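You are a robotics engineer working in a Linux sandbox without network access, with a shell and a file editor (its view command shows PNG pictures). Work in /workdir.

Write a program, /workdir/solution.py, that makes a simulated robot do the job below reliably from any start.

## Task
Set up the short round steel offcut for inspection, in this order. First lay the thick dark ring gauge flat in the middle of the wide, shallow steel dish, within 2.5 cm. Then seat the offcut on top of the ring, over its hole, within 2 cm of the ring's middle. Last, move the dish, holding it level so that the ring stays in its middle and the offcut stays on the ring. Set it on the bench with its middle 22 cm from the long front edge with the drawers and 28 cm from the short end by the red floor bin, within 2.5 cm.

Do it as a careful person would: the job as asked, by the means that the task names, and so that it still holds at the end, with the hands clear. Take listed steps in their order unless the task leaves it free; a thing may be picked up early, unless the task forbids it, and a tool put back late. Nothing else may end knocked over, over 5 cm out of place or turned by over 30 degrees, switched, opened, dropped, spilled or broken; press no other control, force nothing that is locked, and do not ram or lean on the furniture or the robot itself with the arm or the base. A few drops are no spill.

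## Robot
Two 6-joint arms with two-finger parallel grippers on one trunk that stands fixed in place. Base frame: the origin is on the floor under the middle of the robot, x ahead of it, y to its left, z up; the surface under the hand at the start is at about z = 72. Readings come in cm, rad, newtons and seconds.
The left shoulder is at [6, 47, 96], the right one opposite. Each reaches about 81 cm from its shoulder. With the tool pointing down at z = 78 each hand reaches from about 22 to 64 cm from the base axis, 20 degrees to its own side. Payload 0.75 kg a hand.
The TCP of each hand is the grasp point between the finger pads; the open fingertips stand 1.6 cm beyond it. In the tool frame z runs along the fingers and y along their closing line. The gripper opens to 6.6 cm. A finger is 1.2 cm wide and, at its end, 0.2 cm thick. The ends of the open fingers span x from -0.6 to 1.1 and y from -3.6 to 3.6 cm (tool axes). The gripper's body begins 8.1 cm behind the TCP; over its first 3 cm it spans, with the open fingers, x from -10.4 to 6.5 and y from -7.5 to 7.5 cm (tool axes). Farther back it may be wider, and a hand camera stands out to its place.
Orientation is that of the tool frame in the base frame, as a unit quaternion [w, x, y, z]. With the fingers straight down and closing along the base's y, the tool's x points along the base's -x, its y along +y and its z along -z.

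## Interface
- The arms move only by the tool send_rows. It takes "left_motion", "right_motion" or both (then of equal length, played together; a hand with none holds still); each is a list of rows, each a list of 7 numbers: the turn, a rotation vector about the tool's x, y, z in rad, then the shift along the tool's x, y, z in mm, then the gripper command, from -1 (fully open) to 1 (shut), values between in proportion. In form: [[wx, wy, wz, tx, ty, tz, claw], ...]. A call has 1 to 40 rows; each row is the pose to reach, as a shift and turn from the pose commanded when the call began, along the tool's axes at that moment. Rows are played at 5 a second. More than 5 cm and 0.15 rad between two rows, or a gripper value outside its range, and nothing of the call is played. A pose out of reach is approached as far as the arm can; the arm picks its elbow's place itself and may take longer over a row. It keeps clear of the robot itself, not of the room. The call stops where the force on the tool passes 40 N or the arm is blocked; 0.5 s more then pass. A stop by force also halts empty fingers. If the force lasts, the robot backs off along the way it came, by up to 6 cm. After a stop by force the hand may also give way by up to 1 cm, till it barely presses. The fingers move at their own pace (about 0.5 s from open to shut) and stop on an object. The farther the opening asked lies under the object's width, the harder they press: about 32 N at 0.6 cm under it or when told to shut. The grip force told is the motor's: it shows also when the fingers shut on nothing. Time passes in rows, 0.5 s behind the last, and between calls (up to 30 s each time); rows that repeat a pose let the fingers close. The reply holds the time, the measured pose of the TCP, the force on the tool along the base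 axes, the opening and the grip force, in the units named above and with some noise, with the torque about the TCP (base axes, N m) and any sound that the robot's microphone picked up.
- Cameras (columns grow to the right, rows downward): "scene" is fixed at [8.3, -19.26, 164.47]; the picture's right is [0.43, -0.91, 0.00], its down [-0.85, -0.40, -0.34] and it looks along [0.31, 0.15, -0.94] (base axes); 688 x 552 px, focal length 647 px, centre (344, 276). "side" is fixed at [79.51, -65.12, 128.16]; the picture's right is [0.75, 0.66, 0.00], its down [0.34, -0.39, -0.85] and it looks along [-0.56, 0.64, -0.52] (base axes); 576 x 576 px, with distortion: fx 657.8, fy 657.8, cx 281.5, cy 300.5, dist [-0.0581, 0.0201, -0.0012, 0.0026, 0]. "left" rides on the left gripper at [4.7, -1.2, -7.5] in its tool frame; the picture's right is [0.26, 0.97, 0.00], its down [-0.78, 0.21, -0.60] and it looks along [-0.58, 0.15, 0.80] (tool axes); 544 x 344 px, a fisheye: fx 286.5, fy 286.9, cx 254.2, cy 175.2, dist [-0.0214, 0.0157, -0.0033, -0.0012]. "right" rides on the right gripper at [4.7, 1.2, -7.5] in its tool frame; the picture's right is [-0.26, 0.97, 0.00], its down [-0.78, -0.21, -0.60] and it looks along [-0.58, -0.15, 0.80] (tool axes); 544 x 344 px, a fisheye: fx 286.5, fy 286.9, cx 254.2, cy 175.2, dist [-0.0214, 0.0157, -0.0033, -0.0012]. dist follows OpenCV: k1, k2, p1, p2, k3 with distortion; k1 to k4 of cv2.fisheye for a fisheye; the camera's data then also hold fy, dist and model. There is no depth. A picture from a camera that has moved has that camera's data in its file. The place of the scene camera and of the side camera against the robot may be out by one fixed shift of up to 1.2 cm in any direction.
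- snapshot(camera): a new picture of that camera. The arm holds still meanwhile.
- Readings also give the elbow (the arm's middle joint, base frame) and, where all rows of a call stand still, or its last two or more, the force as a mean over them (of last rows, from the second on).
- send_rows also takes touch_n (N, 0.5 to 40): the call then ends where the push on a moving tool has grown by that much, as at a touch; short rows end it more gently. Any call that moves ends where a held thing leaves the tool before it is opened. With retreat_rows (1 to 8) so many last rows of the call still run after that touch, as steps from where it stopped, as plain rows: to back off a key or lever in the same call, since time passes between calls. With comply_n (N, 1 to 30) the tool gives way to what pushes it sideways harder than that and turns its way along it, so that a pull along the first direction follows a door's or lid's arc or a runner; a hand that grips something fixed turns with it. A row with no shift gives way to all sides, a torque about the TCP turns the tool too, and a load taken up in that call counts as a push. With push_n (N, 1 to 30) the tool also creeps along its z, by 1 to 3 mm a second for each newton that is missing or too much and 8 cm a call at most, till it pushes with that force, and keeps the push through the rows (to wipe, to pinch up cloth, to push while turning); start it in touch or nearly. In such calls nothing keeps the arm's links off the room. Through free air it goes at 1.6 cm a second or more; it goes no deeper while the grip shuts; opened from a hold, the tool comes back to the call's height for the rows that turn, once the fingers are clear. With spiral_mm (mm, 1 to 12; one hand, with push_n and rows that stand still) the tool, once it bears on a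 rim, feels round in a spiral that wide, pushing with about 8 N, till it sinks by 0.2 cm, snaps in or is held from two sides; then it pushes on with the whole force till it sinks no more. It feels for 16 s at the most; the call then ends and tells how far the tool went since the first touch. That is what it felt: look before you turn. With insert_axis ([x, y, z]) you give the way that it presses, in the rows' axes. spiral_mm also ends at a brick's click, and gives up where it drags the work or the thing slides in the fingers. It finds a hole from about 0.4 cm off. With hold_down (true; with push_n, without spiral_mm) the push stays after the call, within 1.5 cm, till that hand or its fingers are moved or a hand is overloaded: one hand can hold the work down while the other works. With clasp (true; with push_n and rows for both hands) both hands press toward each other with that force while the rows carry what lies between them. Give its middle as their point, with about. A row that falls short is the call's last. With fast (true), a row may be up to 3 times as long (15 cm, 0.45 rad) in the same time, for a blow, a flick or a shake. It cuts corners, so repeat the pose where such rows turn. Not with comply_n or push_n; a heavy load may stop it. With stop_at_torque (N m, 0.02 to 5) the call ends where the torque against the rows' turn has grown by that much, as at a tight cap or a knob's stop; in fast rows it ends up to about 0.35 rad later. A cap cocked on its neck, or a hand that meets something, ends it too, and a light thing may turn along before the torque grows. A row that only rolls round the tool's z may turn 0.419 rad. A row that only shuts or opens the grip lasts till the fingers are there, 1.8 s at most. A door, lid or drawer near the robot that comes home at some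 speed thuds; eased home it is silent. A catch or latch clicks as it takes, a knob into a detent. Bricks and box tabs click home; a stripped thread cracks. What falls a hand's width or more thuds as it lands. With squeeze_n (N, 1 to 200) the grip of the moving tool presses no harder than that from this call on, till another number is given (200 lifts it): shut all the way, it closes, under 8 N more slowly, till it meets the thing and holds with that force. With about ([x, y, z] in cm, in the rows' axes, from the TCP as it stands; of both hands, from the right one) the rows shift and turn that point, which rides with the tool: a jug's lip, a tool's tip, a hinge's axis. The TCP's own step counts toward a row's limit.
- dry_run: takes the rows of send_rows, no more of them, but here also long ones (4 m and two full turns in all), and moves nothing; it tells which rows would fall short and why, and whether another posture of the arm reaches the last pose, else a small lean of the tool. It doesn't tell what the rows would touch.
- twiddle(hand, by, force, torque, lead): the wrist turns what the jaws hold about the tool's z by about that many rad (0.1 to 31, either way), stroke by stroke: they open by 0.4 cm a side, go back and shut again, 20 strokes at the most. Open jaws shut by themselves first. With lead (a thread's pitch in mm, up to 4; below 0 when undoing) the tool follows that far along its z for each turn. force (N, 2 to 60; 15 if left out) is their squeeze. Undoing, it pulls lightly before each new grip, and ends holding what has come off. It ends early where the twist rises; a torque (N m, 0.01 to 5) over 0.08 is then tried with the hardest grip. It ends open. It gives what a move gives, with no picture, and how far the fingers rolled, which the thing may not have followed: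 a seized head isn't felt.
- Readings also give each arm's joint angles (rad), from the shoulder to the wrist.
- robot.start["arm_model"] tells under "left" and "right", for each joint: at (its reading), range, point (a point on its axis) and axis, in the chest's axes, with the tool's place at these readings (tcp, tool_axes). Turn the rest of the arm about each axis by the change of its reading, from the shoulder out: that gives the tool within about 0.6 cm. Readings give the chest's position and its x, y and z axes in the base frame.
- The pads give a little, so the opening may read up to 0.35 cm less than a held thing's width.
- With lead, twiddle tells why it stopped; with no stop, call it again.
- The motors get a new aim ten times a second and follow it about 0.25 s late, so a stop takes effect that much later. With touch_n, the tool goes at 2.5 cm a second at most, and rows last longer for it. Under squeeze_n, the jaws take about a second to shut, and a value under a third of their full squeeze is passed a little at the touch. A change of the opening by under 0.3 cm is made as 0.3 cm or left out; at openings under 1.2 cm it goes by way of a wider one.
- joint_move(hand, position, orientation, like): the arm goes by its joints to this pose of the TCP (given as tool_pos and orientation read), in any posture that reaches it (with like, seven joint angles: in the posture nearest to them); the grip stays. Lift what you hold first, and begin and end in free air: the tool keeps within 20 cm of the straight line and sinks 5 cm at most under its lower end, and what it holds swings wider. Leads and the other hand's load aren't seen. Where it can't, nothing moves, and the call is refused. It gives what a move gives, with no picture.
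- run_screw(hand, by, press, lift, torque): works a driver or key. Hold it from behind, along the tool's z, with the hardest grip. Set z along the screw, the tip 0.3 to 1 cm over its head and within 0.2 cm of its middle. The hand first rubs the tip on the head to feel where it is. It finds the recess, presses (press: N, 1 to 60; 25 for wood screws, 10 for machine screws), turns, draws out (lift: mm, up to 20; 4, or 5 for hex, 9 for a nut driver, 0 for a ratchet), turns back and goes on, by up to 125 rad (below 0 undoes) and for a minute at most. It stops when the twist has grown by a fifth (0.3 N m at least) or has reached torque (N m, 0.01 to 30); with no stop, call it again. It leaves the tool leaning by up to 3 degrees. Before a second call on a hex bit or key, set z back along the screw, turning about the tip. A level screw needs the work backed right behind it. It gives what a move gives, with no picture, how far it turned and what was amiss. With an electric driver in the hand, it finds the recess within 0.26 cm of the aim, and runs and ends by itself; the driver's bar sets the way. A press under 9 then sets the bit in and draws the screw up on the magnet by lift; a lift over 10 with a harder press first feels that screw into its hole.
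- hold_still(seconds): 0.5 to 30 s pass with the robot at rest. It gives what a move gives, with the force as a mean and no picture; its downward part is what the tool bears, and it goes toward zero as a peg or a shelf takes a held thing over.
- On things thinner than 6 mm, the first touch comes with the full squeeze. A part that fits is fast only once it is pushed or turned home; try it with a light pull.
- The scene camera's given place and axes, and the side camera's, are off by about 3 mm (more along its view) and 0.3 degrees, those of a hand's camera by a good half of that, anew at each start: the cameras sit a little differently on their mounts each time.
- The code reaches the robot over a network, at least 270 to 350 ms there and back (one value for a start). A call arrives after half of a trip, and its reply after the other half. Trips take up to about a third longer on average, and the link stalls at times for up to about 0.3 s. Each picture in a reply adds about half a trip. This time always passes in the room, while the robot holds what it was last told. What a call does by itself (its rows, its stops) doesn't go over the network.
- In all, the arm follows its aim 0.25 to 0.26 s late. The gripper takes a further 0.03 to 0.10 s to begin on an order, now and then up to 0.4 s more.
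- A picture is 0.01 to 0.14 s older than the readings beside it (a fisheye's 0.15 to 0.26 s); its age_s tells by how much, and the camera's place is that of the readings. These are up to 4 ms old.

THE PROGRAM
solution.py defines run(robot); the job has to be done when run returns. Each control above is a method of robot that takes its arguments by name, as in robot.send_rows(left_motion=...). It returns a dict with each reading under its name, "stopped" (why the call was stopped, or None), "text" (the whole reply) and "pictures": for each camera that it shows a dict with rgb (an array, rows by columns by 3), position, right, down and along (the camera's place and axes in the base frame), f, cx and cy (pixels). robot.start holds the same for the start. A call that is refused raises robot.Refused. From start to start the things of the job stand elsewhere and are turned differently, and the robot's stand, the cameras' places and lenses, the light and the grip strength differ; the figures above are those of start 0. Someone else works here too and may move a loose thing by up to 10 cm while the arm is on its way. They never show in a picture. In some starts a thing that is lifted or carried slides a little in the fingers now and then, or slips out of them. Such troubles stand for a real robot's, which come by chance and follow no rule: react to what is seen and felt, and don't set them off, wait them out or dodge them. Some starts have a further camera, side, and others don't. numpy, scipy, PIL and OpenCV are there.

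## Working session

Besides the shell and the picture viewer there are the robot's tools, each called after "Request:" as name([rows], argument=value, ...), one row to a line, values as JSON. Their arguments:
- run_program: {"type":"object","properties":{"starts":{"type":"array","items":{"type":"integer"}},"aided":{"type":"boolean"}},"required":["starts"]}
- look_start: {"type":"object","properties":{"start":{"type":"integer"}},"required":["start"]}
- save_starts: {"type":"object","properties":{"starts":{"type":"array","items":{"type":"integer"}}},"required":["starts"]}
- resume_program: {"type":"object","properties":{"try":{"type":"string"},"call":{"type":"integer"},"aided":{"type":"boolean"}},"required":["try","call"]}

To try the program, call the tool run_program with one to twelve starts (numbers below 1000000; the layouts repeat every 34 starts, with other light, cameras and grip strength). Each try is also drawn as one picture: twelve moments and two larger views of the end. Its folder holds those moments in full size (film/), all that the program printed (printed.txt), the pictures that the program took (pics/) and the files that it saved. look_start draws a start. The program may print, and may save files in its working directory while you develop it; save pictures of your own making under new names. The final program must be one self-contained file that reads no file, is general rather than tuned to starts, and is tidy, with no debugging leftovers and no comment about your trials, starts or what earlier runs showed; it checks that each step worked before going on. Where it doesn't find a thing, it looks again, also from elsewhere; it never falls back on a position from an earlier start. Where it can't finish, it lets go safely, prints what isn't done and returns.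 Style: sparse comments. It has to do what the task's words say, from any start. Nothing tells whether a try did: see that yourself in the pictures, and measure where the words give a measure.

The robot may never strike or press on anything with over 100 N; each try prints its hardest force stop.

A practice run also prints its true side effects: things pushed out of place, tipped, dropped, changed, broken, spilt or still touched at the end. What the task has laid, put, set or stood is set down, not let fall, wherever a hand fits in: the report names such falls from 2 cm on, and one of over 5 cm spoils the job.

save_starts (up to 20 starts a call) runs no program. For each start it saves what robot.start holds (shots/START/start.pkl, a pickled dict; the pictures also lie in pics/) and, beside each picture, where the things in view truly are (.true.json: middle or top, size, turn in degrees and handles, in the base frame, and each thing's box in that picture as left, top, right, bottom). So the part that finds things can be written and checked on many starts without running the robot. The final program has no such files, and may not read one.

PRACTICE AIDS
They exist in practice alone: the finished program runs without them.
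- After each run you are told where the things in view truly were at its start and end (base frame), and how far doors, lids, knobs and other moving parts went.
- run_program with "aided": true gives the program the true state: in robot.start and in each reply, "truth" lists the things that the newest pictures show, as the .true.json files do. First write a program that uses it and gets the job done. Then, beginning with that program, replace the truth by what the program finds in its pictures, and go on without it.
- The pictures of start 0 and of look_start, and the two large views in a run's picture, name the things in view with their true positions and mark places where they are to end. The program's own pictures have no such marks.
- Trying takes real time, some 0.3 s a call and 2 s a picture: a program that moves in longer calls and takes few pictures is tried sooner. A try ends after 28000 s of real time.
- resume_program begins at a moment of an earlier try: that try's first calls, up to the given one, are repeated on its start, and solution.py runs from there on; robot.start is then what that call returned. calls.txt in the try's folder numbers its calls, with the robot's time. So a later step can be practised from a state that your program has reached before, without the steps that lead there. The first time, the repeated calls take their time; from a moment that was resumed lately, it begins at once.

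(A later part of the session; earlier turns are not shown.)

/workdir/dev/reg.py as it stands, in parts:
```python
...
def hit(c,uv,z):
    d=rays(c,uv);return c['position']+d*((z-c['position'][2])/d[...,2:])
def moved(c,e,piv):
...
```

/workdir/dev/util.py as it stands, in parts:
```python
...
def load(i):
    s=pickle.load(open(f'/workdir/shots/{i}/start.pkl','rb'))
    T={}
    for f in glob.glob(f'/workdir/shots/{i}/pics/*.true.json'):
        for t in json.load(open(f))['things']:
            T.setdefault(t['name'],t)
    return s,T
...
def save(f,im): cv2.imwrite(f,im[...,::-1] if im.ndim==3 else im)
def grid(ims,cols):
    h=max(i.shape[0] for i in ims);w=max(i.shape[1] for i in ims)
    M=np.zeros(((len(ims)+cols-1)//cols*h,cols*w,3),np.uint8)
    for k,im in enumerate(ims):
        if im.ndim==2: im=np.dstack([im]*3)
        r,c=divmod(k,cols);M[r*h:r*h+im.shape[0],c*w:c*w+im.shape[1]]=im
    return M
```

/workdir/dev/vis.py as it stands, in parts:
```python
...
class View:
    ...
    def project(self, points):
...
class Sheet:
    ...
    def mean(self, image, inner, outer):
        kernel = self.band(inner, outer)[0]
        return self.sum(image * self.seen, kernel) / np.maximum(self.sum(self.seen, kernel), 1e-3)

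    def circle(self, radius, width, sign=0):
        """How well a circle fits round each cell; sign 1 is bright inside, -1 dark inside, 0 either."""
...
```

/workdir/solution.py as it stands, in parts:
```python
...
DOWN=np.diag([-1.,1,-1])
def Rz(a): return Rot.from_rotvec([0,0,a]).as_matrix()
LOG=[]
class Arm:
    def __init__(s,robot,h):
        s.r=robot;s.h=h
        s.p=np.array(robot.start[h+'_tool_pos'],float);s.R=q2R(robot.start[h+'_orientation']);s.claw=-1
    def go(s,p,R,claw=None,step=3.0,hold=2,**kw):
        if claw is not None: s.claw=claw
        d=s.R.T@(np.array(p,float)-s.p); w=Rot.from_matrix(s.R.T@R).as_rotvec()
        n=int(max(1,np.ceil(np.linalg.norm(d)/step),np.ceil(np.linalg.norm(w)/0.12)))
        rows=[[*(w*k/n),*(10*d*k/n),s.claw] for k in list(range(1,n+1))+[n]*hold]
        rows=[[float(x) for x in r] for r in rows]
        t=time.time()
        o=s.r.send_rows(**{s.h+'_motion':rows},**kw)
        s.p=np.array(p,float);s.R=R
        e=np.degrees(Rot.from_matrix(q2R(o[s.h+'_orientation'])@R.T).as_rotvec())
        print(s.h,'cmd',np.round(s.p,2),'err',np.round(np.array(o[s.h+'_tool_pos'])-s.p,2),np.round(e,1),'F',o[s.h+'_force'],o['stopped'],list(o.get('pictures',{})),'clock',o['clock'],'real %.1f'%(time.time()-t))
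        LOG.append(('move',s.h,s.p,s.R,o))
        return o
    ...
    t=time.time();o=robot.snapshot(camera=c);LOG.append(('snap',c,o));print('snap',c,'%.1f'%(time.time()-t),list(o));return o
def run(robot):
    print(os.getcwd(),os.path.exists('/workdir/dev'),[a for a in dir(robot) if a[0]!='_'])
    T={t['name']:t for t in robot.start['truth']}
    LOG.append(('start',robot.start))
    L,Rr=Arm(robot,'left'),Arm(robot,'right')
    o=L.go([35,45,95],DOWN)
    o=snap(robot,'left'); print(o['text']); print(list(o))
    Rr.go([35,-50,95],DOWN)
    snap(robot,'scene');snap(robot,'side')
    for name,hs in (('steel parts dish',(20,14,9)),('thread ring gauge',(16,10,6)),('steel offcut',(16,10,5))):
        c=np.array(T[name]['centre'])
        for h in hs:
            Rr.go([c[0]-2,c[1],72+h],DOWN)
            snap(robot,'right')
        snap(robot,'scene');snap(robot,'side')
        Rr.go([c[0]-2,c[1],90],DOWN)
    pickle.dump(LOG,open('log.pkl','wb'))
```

```bash
cd /workdir; python3 - <<'E'
s=open('solution.py').read()
a=s.index("def run(robot)")
s=s[:a].replace("        print(s.h,'cmd'","        0 and print(s.h,'cmd'")+'''
def pose(psi,tau): return Rz(np.radians(psi))@Rot.from_rotvec([0,-np.radians(tau),0]).as_matrix()@DOWN
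def run(robot):
    LOG.append(('start',robot.start))
    L,Rr=Arm(robot,'left'),Arm(robot,'right')
    L.go([35,45,95],DOWN)
    Rr.go([30,-15,90],DOWN)
    for p,psi,tau in (([23.3,-9,74],0,0),([23.3,-9,74],65,0),([23.3,-9,74],0,-15),([23.3,-9,74],65,-15),([21,-9,74],0,-15),([21,-9,74],0,-30),([26,-9,74],65,0),([28,-9,74],65,0),([50,8,74],50,0)):
        d=Rr.R.T@(np.array(p,float)-Rr.p); w=Rot.from_matrix(Rr.R.T@pose(psi,tau)).as_rotvec()
        o=robot.dry_run(right_motion=[[*map(float,w),*map(float,10*d),-1]])
        print(p,psi,tau,o['text'][:330])
    print({k:v for k,v in o.items() if k not in('truth','text')})
    rng=np.random.default_rng(0)
    for k in range(14):
        r=rng.uniform(26,56);a=rng.uniform(0,0.9)
        p=np.array([6+r*np.cos(a),-47+r*np.sin(a),rng.uniform(88,92)]);p[0]=max(p[0],30)
        R=pose(np.degrees(a)+rng.choice([0,0,90,-90]),rng.uniform(-5,15))
        Rr.go(p,R)
        if k<3:
            Rr.go(p,R,hold=10)
        for j in range(5):
            d=rng.normal(size=3)*rng.choice([.5,1.5,2.5]); p=p+d;p[2]=np.clip(p[2],86,95);p[0]=max(p[0],29)
            Rr.go(p,R,step=1.5,hold=int(rng.choice([0,2])))
    pickle.dump(LOG,open('log.pkl','wb'))
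'''
open('solution.py','w').write(s)
E
```

```text
(no output)
```

Request:
run_program(starts=[2])

```text
start 2: the program ran to its end; ended at 160 s after 98 calls; force stops 0; side effects: none; picture: runs/005_start2/film.png
truly, at the start (base frame, cm): thread ring gauge middle [29.3, -3.1, 73.2], turned 93.0 degrees; steel parts dish middle [31.0, -26.5, 74.1], turned 89.0 degrees; steel offcut middle [37.5, -10.1, 72.7], turned 112.0 degrees; outfeed switch middle [71.6, -34.0, 79.7], turned to 0.0 degrees (shut 0.0, open 60.0); green start button middle [71.6, -41.0, 79.1], slid to -0.0 (shut 0.0, open 0.4); infeed switch middle [71.6, -27.0, 79.7], turned to 0.0 degrees (shut 0.0, open 60.0); bolt middle [49.5, -2.0, 72.9], turned 180.0 degrees; black stop button middle [71.6, -47.5, 79.1], slid to -0.0 (shut 0.0, open 0.4); blue reset button middle [71.6, -54.0, 79.1], slid to -0.0 (shut 0.0, open 0.4); work lamp switch middle [81.5, -34.0, 79.7], turned to 60.0 degrees (shut 0.0, open 60.0); white jog dies button middle [81.5, -41.0, 79.1], slid to -0.0 (shut 0.0, open 0.4); left bench drawer middle [42.5, -10.0, 60.3], slid to 0.0 (shut 0.0, open 38.0); coolant pump switch middle [81.5, -27.0, 79.7], turned to 60.0 degrees (shut 0.0, open 60.0); grey jog pusher button middle [81.5, -47.5, 79.1], slid to -0.0 (shut 0.0, open 0.4)
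truly, at the end (base frame, cm): thread ring gauge middle [29.3, -3.1, 73.2], turned 93.0 degrees; steel parts dish middle [31.0, -26.5, 74.1], turned 89.0 degrees; steel offcut middle [37.5, -10.1, 72.7], turned 112.0 degrees; bolt middle [49.5, -2.0, 72.9], turned 180.0 degrees; left bench drawer middle [42.5, -10.0, 60.3], slid to 0.0 (shut 0.0, open 38.0)
truly, parts that move: outfeed switch turns from 0 (shut) to 60 (open) degrees: 0 at the start, 0 to 0 on the way, 0 at the end; green start button slides from 0 (shut) to 4 (open) mm: -0 at the start, -0 to -0 on the way, -0 at the end; infeed switch turns from 0 (shut) to 60 (open) degrees: 0 at the start, 0 to 0 on the way, 0 at the end; black stop button slides from 0 (shut) to 4 (open) mm: -0 at the start, -0 to -0 on the way, -0 at the end; blue reset button slides from 0 (shut) to 4 (open) mm: -0 at the start, -0 to -0 on the way, -0 at the end; work lamp switch turns from 0 (shut) to 60 (open) degrees: 60 at the start, 60 to 60 on the way, 60 at the end; white jog dies button slides from 0 (shut) to 4 (open) mm: -0 at the start, -0 to -0 on the way, -0 at the end; left bench drawer slides from 0 (shut) to 380 (open) mm: 0 at the start, 0 to 0 on the way, 0 at the end
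[23.3, -9, 74] 0 0 right hand would fall short: row 1 (row 1: the arm would meet the robot's body; short by 1.1 cm and 0.0 rad; no clear posture reaches the last pose from here; it does with the tool turned by [-0.192, 0.192, 0.0] rad about the base axes)
[23.3, -9, 74] 65 0 right hand would fall short: row 1 (row 1: the arm would meet the robot's body; short by 2.3 cm and 0.14 rad; no clear posture reaches the last pose from here; it does with the tool turned by [-0.087, 0.244, 0.0] rad about the base axes)
[23.3, -9, 74] 0 -15 every row is in reach
[23.3, -9, 74] 65 -15 right hand would fall short: row 1 (row 1: the arm would meet the robot's body; short by 1.3 cm and 0.087 rad; no clear posture reaches the last pose from here; it does with the tool turned by [-0.244, 0.105, 0.0] rad about the base axes)
[21, -9, 74] 0 -15 right hand would fall short: row 1 (row 1: the arm would meet the robot's body; short by 0.5 cm and 0.0 rad; no clear posture reaches the last pose from here; it does with the tool turned by [-0.175, 0.192, 0.052] rad about the base axes)
[21, -9, 74] 0 -30 every row is in reach
[26, -9, 74] 65 0 every row is in reach
[28, -9, 74] 65 0 every row is in reach
[50, 8, 74] 50 0 right hand would fall short: row 1 (row 1: joint 2 at its end (1 is at the shoulder); short by 11.7 cm and 0.279 rad; no clear posture reaches the last pose from here)
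{'stopped': None, 'right hand would fall short': 'row 1 (row 1: joint 2 at its end (1 is at the shoulder); short by 11.7 cm and 0.279 rad; no clear posture reaches the last pose from here)', 'pictures': {}}
```

```bash
cd /workdir/dev; cat > t7.py <<'E'
from util import *
import sys
L=pickle.load(open(sys.argv[1],'rb'))
st=L[0][1]
def fk(m,q):
    R=np.eye(3);t=np.zeros(3)
    for a,p,q0,qq in zip(m['axis'],m['point'],m['at'],q):
        Rj=Rot.from_rotvec(np.array(a)*(qq-q0)).as_matrix();p=np.array(p)
        t=t+R@(p-Rj@p);R=R@Rj
    return R@np.array(m['tcp'])+t+[0,0,96],R@np.array(m['tool_axes']).T
from scipy.optimize import least_squares
def ik(m,p,R,q0):
    def f(q):
        pp,RR=fk(m,q);return np.r_[pp-p,20*Rot.from_matrix(RR@R.T).as_rotvec(),q[2]]
    return least_squares(f,q0).x
prev=None;rows=[]
for e in L:
    if e[0]=='move' and e[1]=='right':
        o=e[4];q=np.array(o['right_joint angles']);m=st['arm_model']['right']
        pp,RR=fk(m,q)
        qc=ik(m,e[2],e[3],q)
        if prev is not None:
            k=[0,1,3,4,5,6]
            rows.append(np.r_[(qc-prev)[k],(q-qc)[k],q[k]])
            if len(rows)<32: print(np.round(np.degrees(qc-prev)[k]).astype(int),np.round(np.degrees(q-qc)[k],1),np.round(o['right_tool_pos']-e[2],1),'fk',np.round(np.linalg.norm(pp-o['right_tool_pos']),2),'r',round(np.hypot(e[2][0]-6,e[2][1]+47)))
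        prev=qc
A=np.degrees(np.array(rows));np.save('A.npy',A)
for j in range(6):
    for sg in(1,-1):
        s=sg*A[:,j]>3;print(j,sg,s.sum(),np.round(A[s,6+j].mean(),2),np.round(A[s,6+j].std(),2))
E
python3 t7.py ../runs/005_start2/log.pkl
```

```text
[-39   4  -1   0 -14 -53] [ 0.1 -0.7  0.4  0.4  0.4 -0.4] [-0.4  0.   0.3] fk 0.06 r 45
[0 0 0 0 0 0] [ 0.  -0.6  0.4  0.4  0.4 -0.4] [-0.2  0.1  0.4] fk 0.11 r 45
[ 1  0 -1  0  1  1] [-0.1 -0.7  0.5  0.1 -0.1 -0.2] [-0.2 -0.1  0.3] fk 0.02 r 45
[-1 -3  5  0 -2 -1] [ 0.2  1.5 -0.5 -0.1  0.3  0.1] [-0.   0.2 -0.9] fk 0.05 r 43
[-4  0  4  1 -4 -5] [ 0.3  1.3 -0.4 -0.1  0.4  0.2] [-0.1  0.2 -0.8] fk 0.08 r 42
[ 2 -4 -1 -1  4  2] [-0.1  1.4  0.2  0.2 -0.3 -0.2] [-0.2 -0.1 -1.1] fk 0.03 r 42
[-1  1 -2  0  1 -1] [ 0.3  0.6  0.5  0.  -0.3  0.2] [-0.3  0.2 -0.6] fk 0.03 r 42
[ 35  -3  -2   9  16 -96] [ 0.  -0.7  0.6 -0.8 -0.5  0.9] [ 0.1 -0.3  0.1] fk 0.01 r 38
[0 0 0 0 0 0] [ 0.  -0.6  0.5 -0.8 -0.4  0.9] [ 0.1 -0.2  0.2] fk 0.09 r 38
[-3 -2  4  0 -1 -4] [ 0.5  1.3 -0.5 -0.8  0.2  0.8] [-0.   0.1 -0.7] fk 0.03 r 36
[ 0  1 -2  0  2  0] [ 0.3  0.4  0.6 -0.6 -0.4  0.4] [-0.2 -0.2 -0.6] fk 0.03 r 37
[ 2  0 -6  0  6  3] [ 0.1  0.6  0.5 -0.5 -0.3  0.1] [-0.1 -0.2 -0.6] fk 0.03 r 38
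[  0   9 -13   0   4   0] [ 0.3 -0.7  0.7 -0.5 -0.3 -0.1] [-0.2 -0.2  0.2] fk 0.04 r 43
[ 1  1 -1  0  0  1] [-0.  -0.7  0.6 -0.5 -0.4  0.1] [-0.  -0.3  0.2] fk 0.04 r 44
[  -6   17  -16   -5   -2 -174] [ 3.9 -8.8  8.   1.4  3.3 97.4] [-5.8  0.   3.6] fk 0.07 r 51
[0 0 0 0 0 0] [ 3.8 -8.6  7.8  1.4  3.3 97.4] [-5.7  0.1  3.6] fk 0.07 r 51
[ 3 -4  5  0 -1  3] [ 1.9  1.7 -9.4  1.3 10.1 96.2] [-1.1  2.1  3.3] fk 0.05 r 49
[ 1 -5 11  0 -6  1] [  4.7  10.1 -24.2   1.1  16.4  99.3] [0.4 6.8 3.6] fk 0.06 r 46
[-1  1 -2  0  1 -1] [  5.4   9.4 -20.3   1.1  14.7 100. ] [-0.9  6.3  2.2] fk 0.05 r 46
[  0   9 -19   0  10   0] [-0.1 -1.  -0.8  1.2  6.2 93.9] [-1.6 -0.9  1.4] fk 0.03 r 52
[ 0  0 -2  0  1  0] [-0.5 -1.4  0.1  1.   6.1 93.7] [-1.5 -1.4  1.3] fk 0.04 r 52
[-13 -19  34 -20 -12  13] [ 28.3   2.6 -12.2  31.7  24.9 112.7] [-21.9  19.9   5. ] fk 0.02 r 41
[2 0 0 0 1 2] [ 25.3   3.6 -15.8  31.5  25.8 110.2] [-19.9  19.2   5.9] fk 0.03 r 41
[0 0 0 0 0 0] [ 25.7   3.7 -16.2  31.6  26.2 110.5] [-20.   19.5   6.1] fk 0.06 r 41
[ 1 -1  1  0  0  1] [ 24.9   5.4 -18.4  31.5  26.4 109.9] [-19.1  19.6   5.9] fk 0.05 r 40
[1 0 0 0 0 1] [ 23.3   6.5 -20.1  31.3  26.8 108.5] [-18.1  19.2   5.8] fk 0.02 r 40
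[-1 -2  3  0 -1 -1] [ 25.2   8.7 -23.5  31.6  27.7 110.5] [-18.2  20.8   5.8] fk 0.04 r 39
[  10   17  -26   16   -6 -107] [ 12.4  -2.8  -5.1   8.5  37.8 185.1] [-16.9   0.7   5.9] fk 0.06 r 53
[ 0  1 -1  0  0 -1] [ 13.1  -3.7  -3.9   8.4  37.4 185.6] [-17.6   0.9   6. ] fk 0.02 r 53
[ 1 -5  6  0 -1  1] [ 11.8   5.1 -17.7   8.4  42.6 185. ] [-14.1   3.2   5.6] fk 0.06 r 51
[-1  0  0  0  0 -1] [ 13.8   6.3 -19.6   8.3  43.2 187.3] [-15.    4.7   5.6] fk 0.05 r 51
0 1 12 16.49 16.65
0 -1 17 28.44 21.61
1 1 17 -1.46 28.79
1 -1 19 23.74 27.43
2 1 24 -38.62 39.73
2 -1 19 18.1 50.39
3 1 7 10.6 16.47
3 -1 8 53.5 68.25
4 1 15 -4.82 35.11
4 -1 20 20.99 20.38
5 1 16 73.17 118.76
5 -1 17 115.28 129.32
```

```bash
cd /workdir/dev; cat > t8.py <<'E'
from util import *
L=pickle.load(open('../runs/005_start2/log.pkl','rb'))
k=0
for e in L:
    if e[0]=='move' and e[1]=='right':
        o=e[4];k+=1
        if o['stopped'] or k in(15,16): print(k,o['stopped'],o['right_joint angles'],[l for l in o['text'].split('\n') if not l.startswith(('left','right_','chest'))])
E
python3 t8.py | cut -c1-600 | head -20
```

```text
15 None [0.789, 0.309, 0.0, 1.525, 0.147, 1.319, -1.717] ['clock: 37.5', "right joints allow a turn about the tool's z of: [4.712, -1.222]"]
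16 None [0.75, 0.461, 0.0, 1.374, 0.094, 1.354, -3.058] ['clock: 40.8', 'right hand out of reach, approached as far as the arm can: row 12 (row 12: joint 6 at its end (1 is at the shoulder); short by 0.5 cm and 0.105 rad)', "right joints allow a turn about the tool's z of: [6.109, 0.0]"]
```

```bash
cd /workdir/dev; cat > t9.py <<'E'
from reg import *
def q2R(q): return Rot.from_quat([q[1],q[2],q[3],q[0]]).as_matrix()
acc={}
for i in range(40):
    s,T=load(i)
    for h in('left','right'):
        c=s['pictures'][h];g=c['rgb'].mean(2);acc.setdefault(h,[]).append(g/np.percentile(g[:80,200:400],50))
        if i<4:
            R=q2R(s[h+'_orientation']);print(h,np.round(R.T@(c['position']-s[h+'_tool_pos']),2),np.round(R.T@c['along'],3),c['f'],c['cx'],c['cy'])
ims=[]
for h in('left','right'):
    s,T=load(0);c=dict(s['pictures'][h]);R=q2R(s[h+'_orientation'])
    c['position']=R.T@(c['position']-s[h+'_tool_pos'])
    for k in('right','down','along'):c[k]=R.T@c[k]
    im=cv2.resize(c['rgb'],None,fx=1.7,fy=1.7)
    for sg in(1,-1):
        P=np.array([[x,sg*(3.3+y),z] for x,y,z in((-.6,0,1.6),(.6,0,1.6),(-.6,.25,1.6),(.6,.25,1.6),(-1.9,0,-5),(1.9,0,-5),(1.6,3,-4),(-1.6,3,-4),(2.2,4,-6.5),(-2.2,0,-7.5),(-2.2,4,-7.5))])
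        uv=project(c,P)*1.7
        for k,u in enumerate(uv): cv2.circle(im,tuple(u.astype(int)),2,(255,0,0),-1);cv2.putText(im,str(k),tuple(u.astype(int)),0,.5,(255,255,0))
    ims.append(im)
save('m1.png',grid(ims,2))
E
python3 t9.py
```

```text
left [ 4.72 -1.23 -7.54] [-0.578  0.154  0.801] 286.5 254.2 175.2
right [ 4.68  1.17 -7.58] [-0.578 -0.152  0.802] 286.5 254.2 175.2
left [ 4.72 -1.23 -7.5 ] [-0.578  0.152  0.802] 286.5 254.2 175.2
right [ 4.74  1.26 -7.56] [-0.576 -0.154  0.803] 286.5 254.2 175.2
left [ 4.69 -1.23 -7.54] [-0.577  0.154  0.802] 286.5 254.2 175.2
right [ 4.75  1.29 -7.58] [-0.578 -0.152  0.802] 286.5 254.2 175.2
left [ 4.72 -1.24 -7.53] [-0.577  0.152  0.803] 286.5 254.2 175.2
right [ 4.67  1.26 -7.6 ] [-0.576 -0.152  0.803] 286.5 254.2 175.2
```

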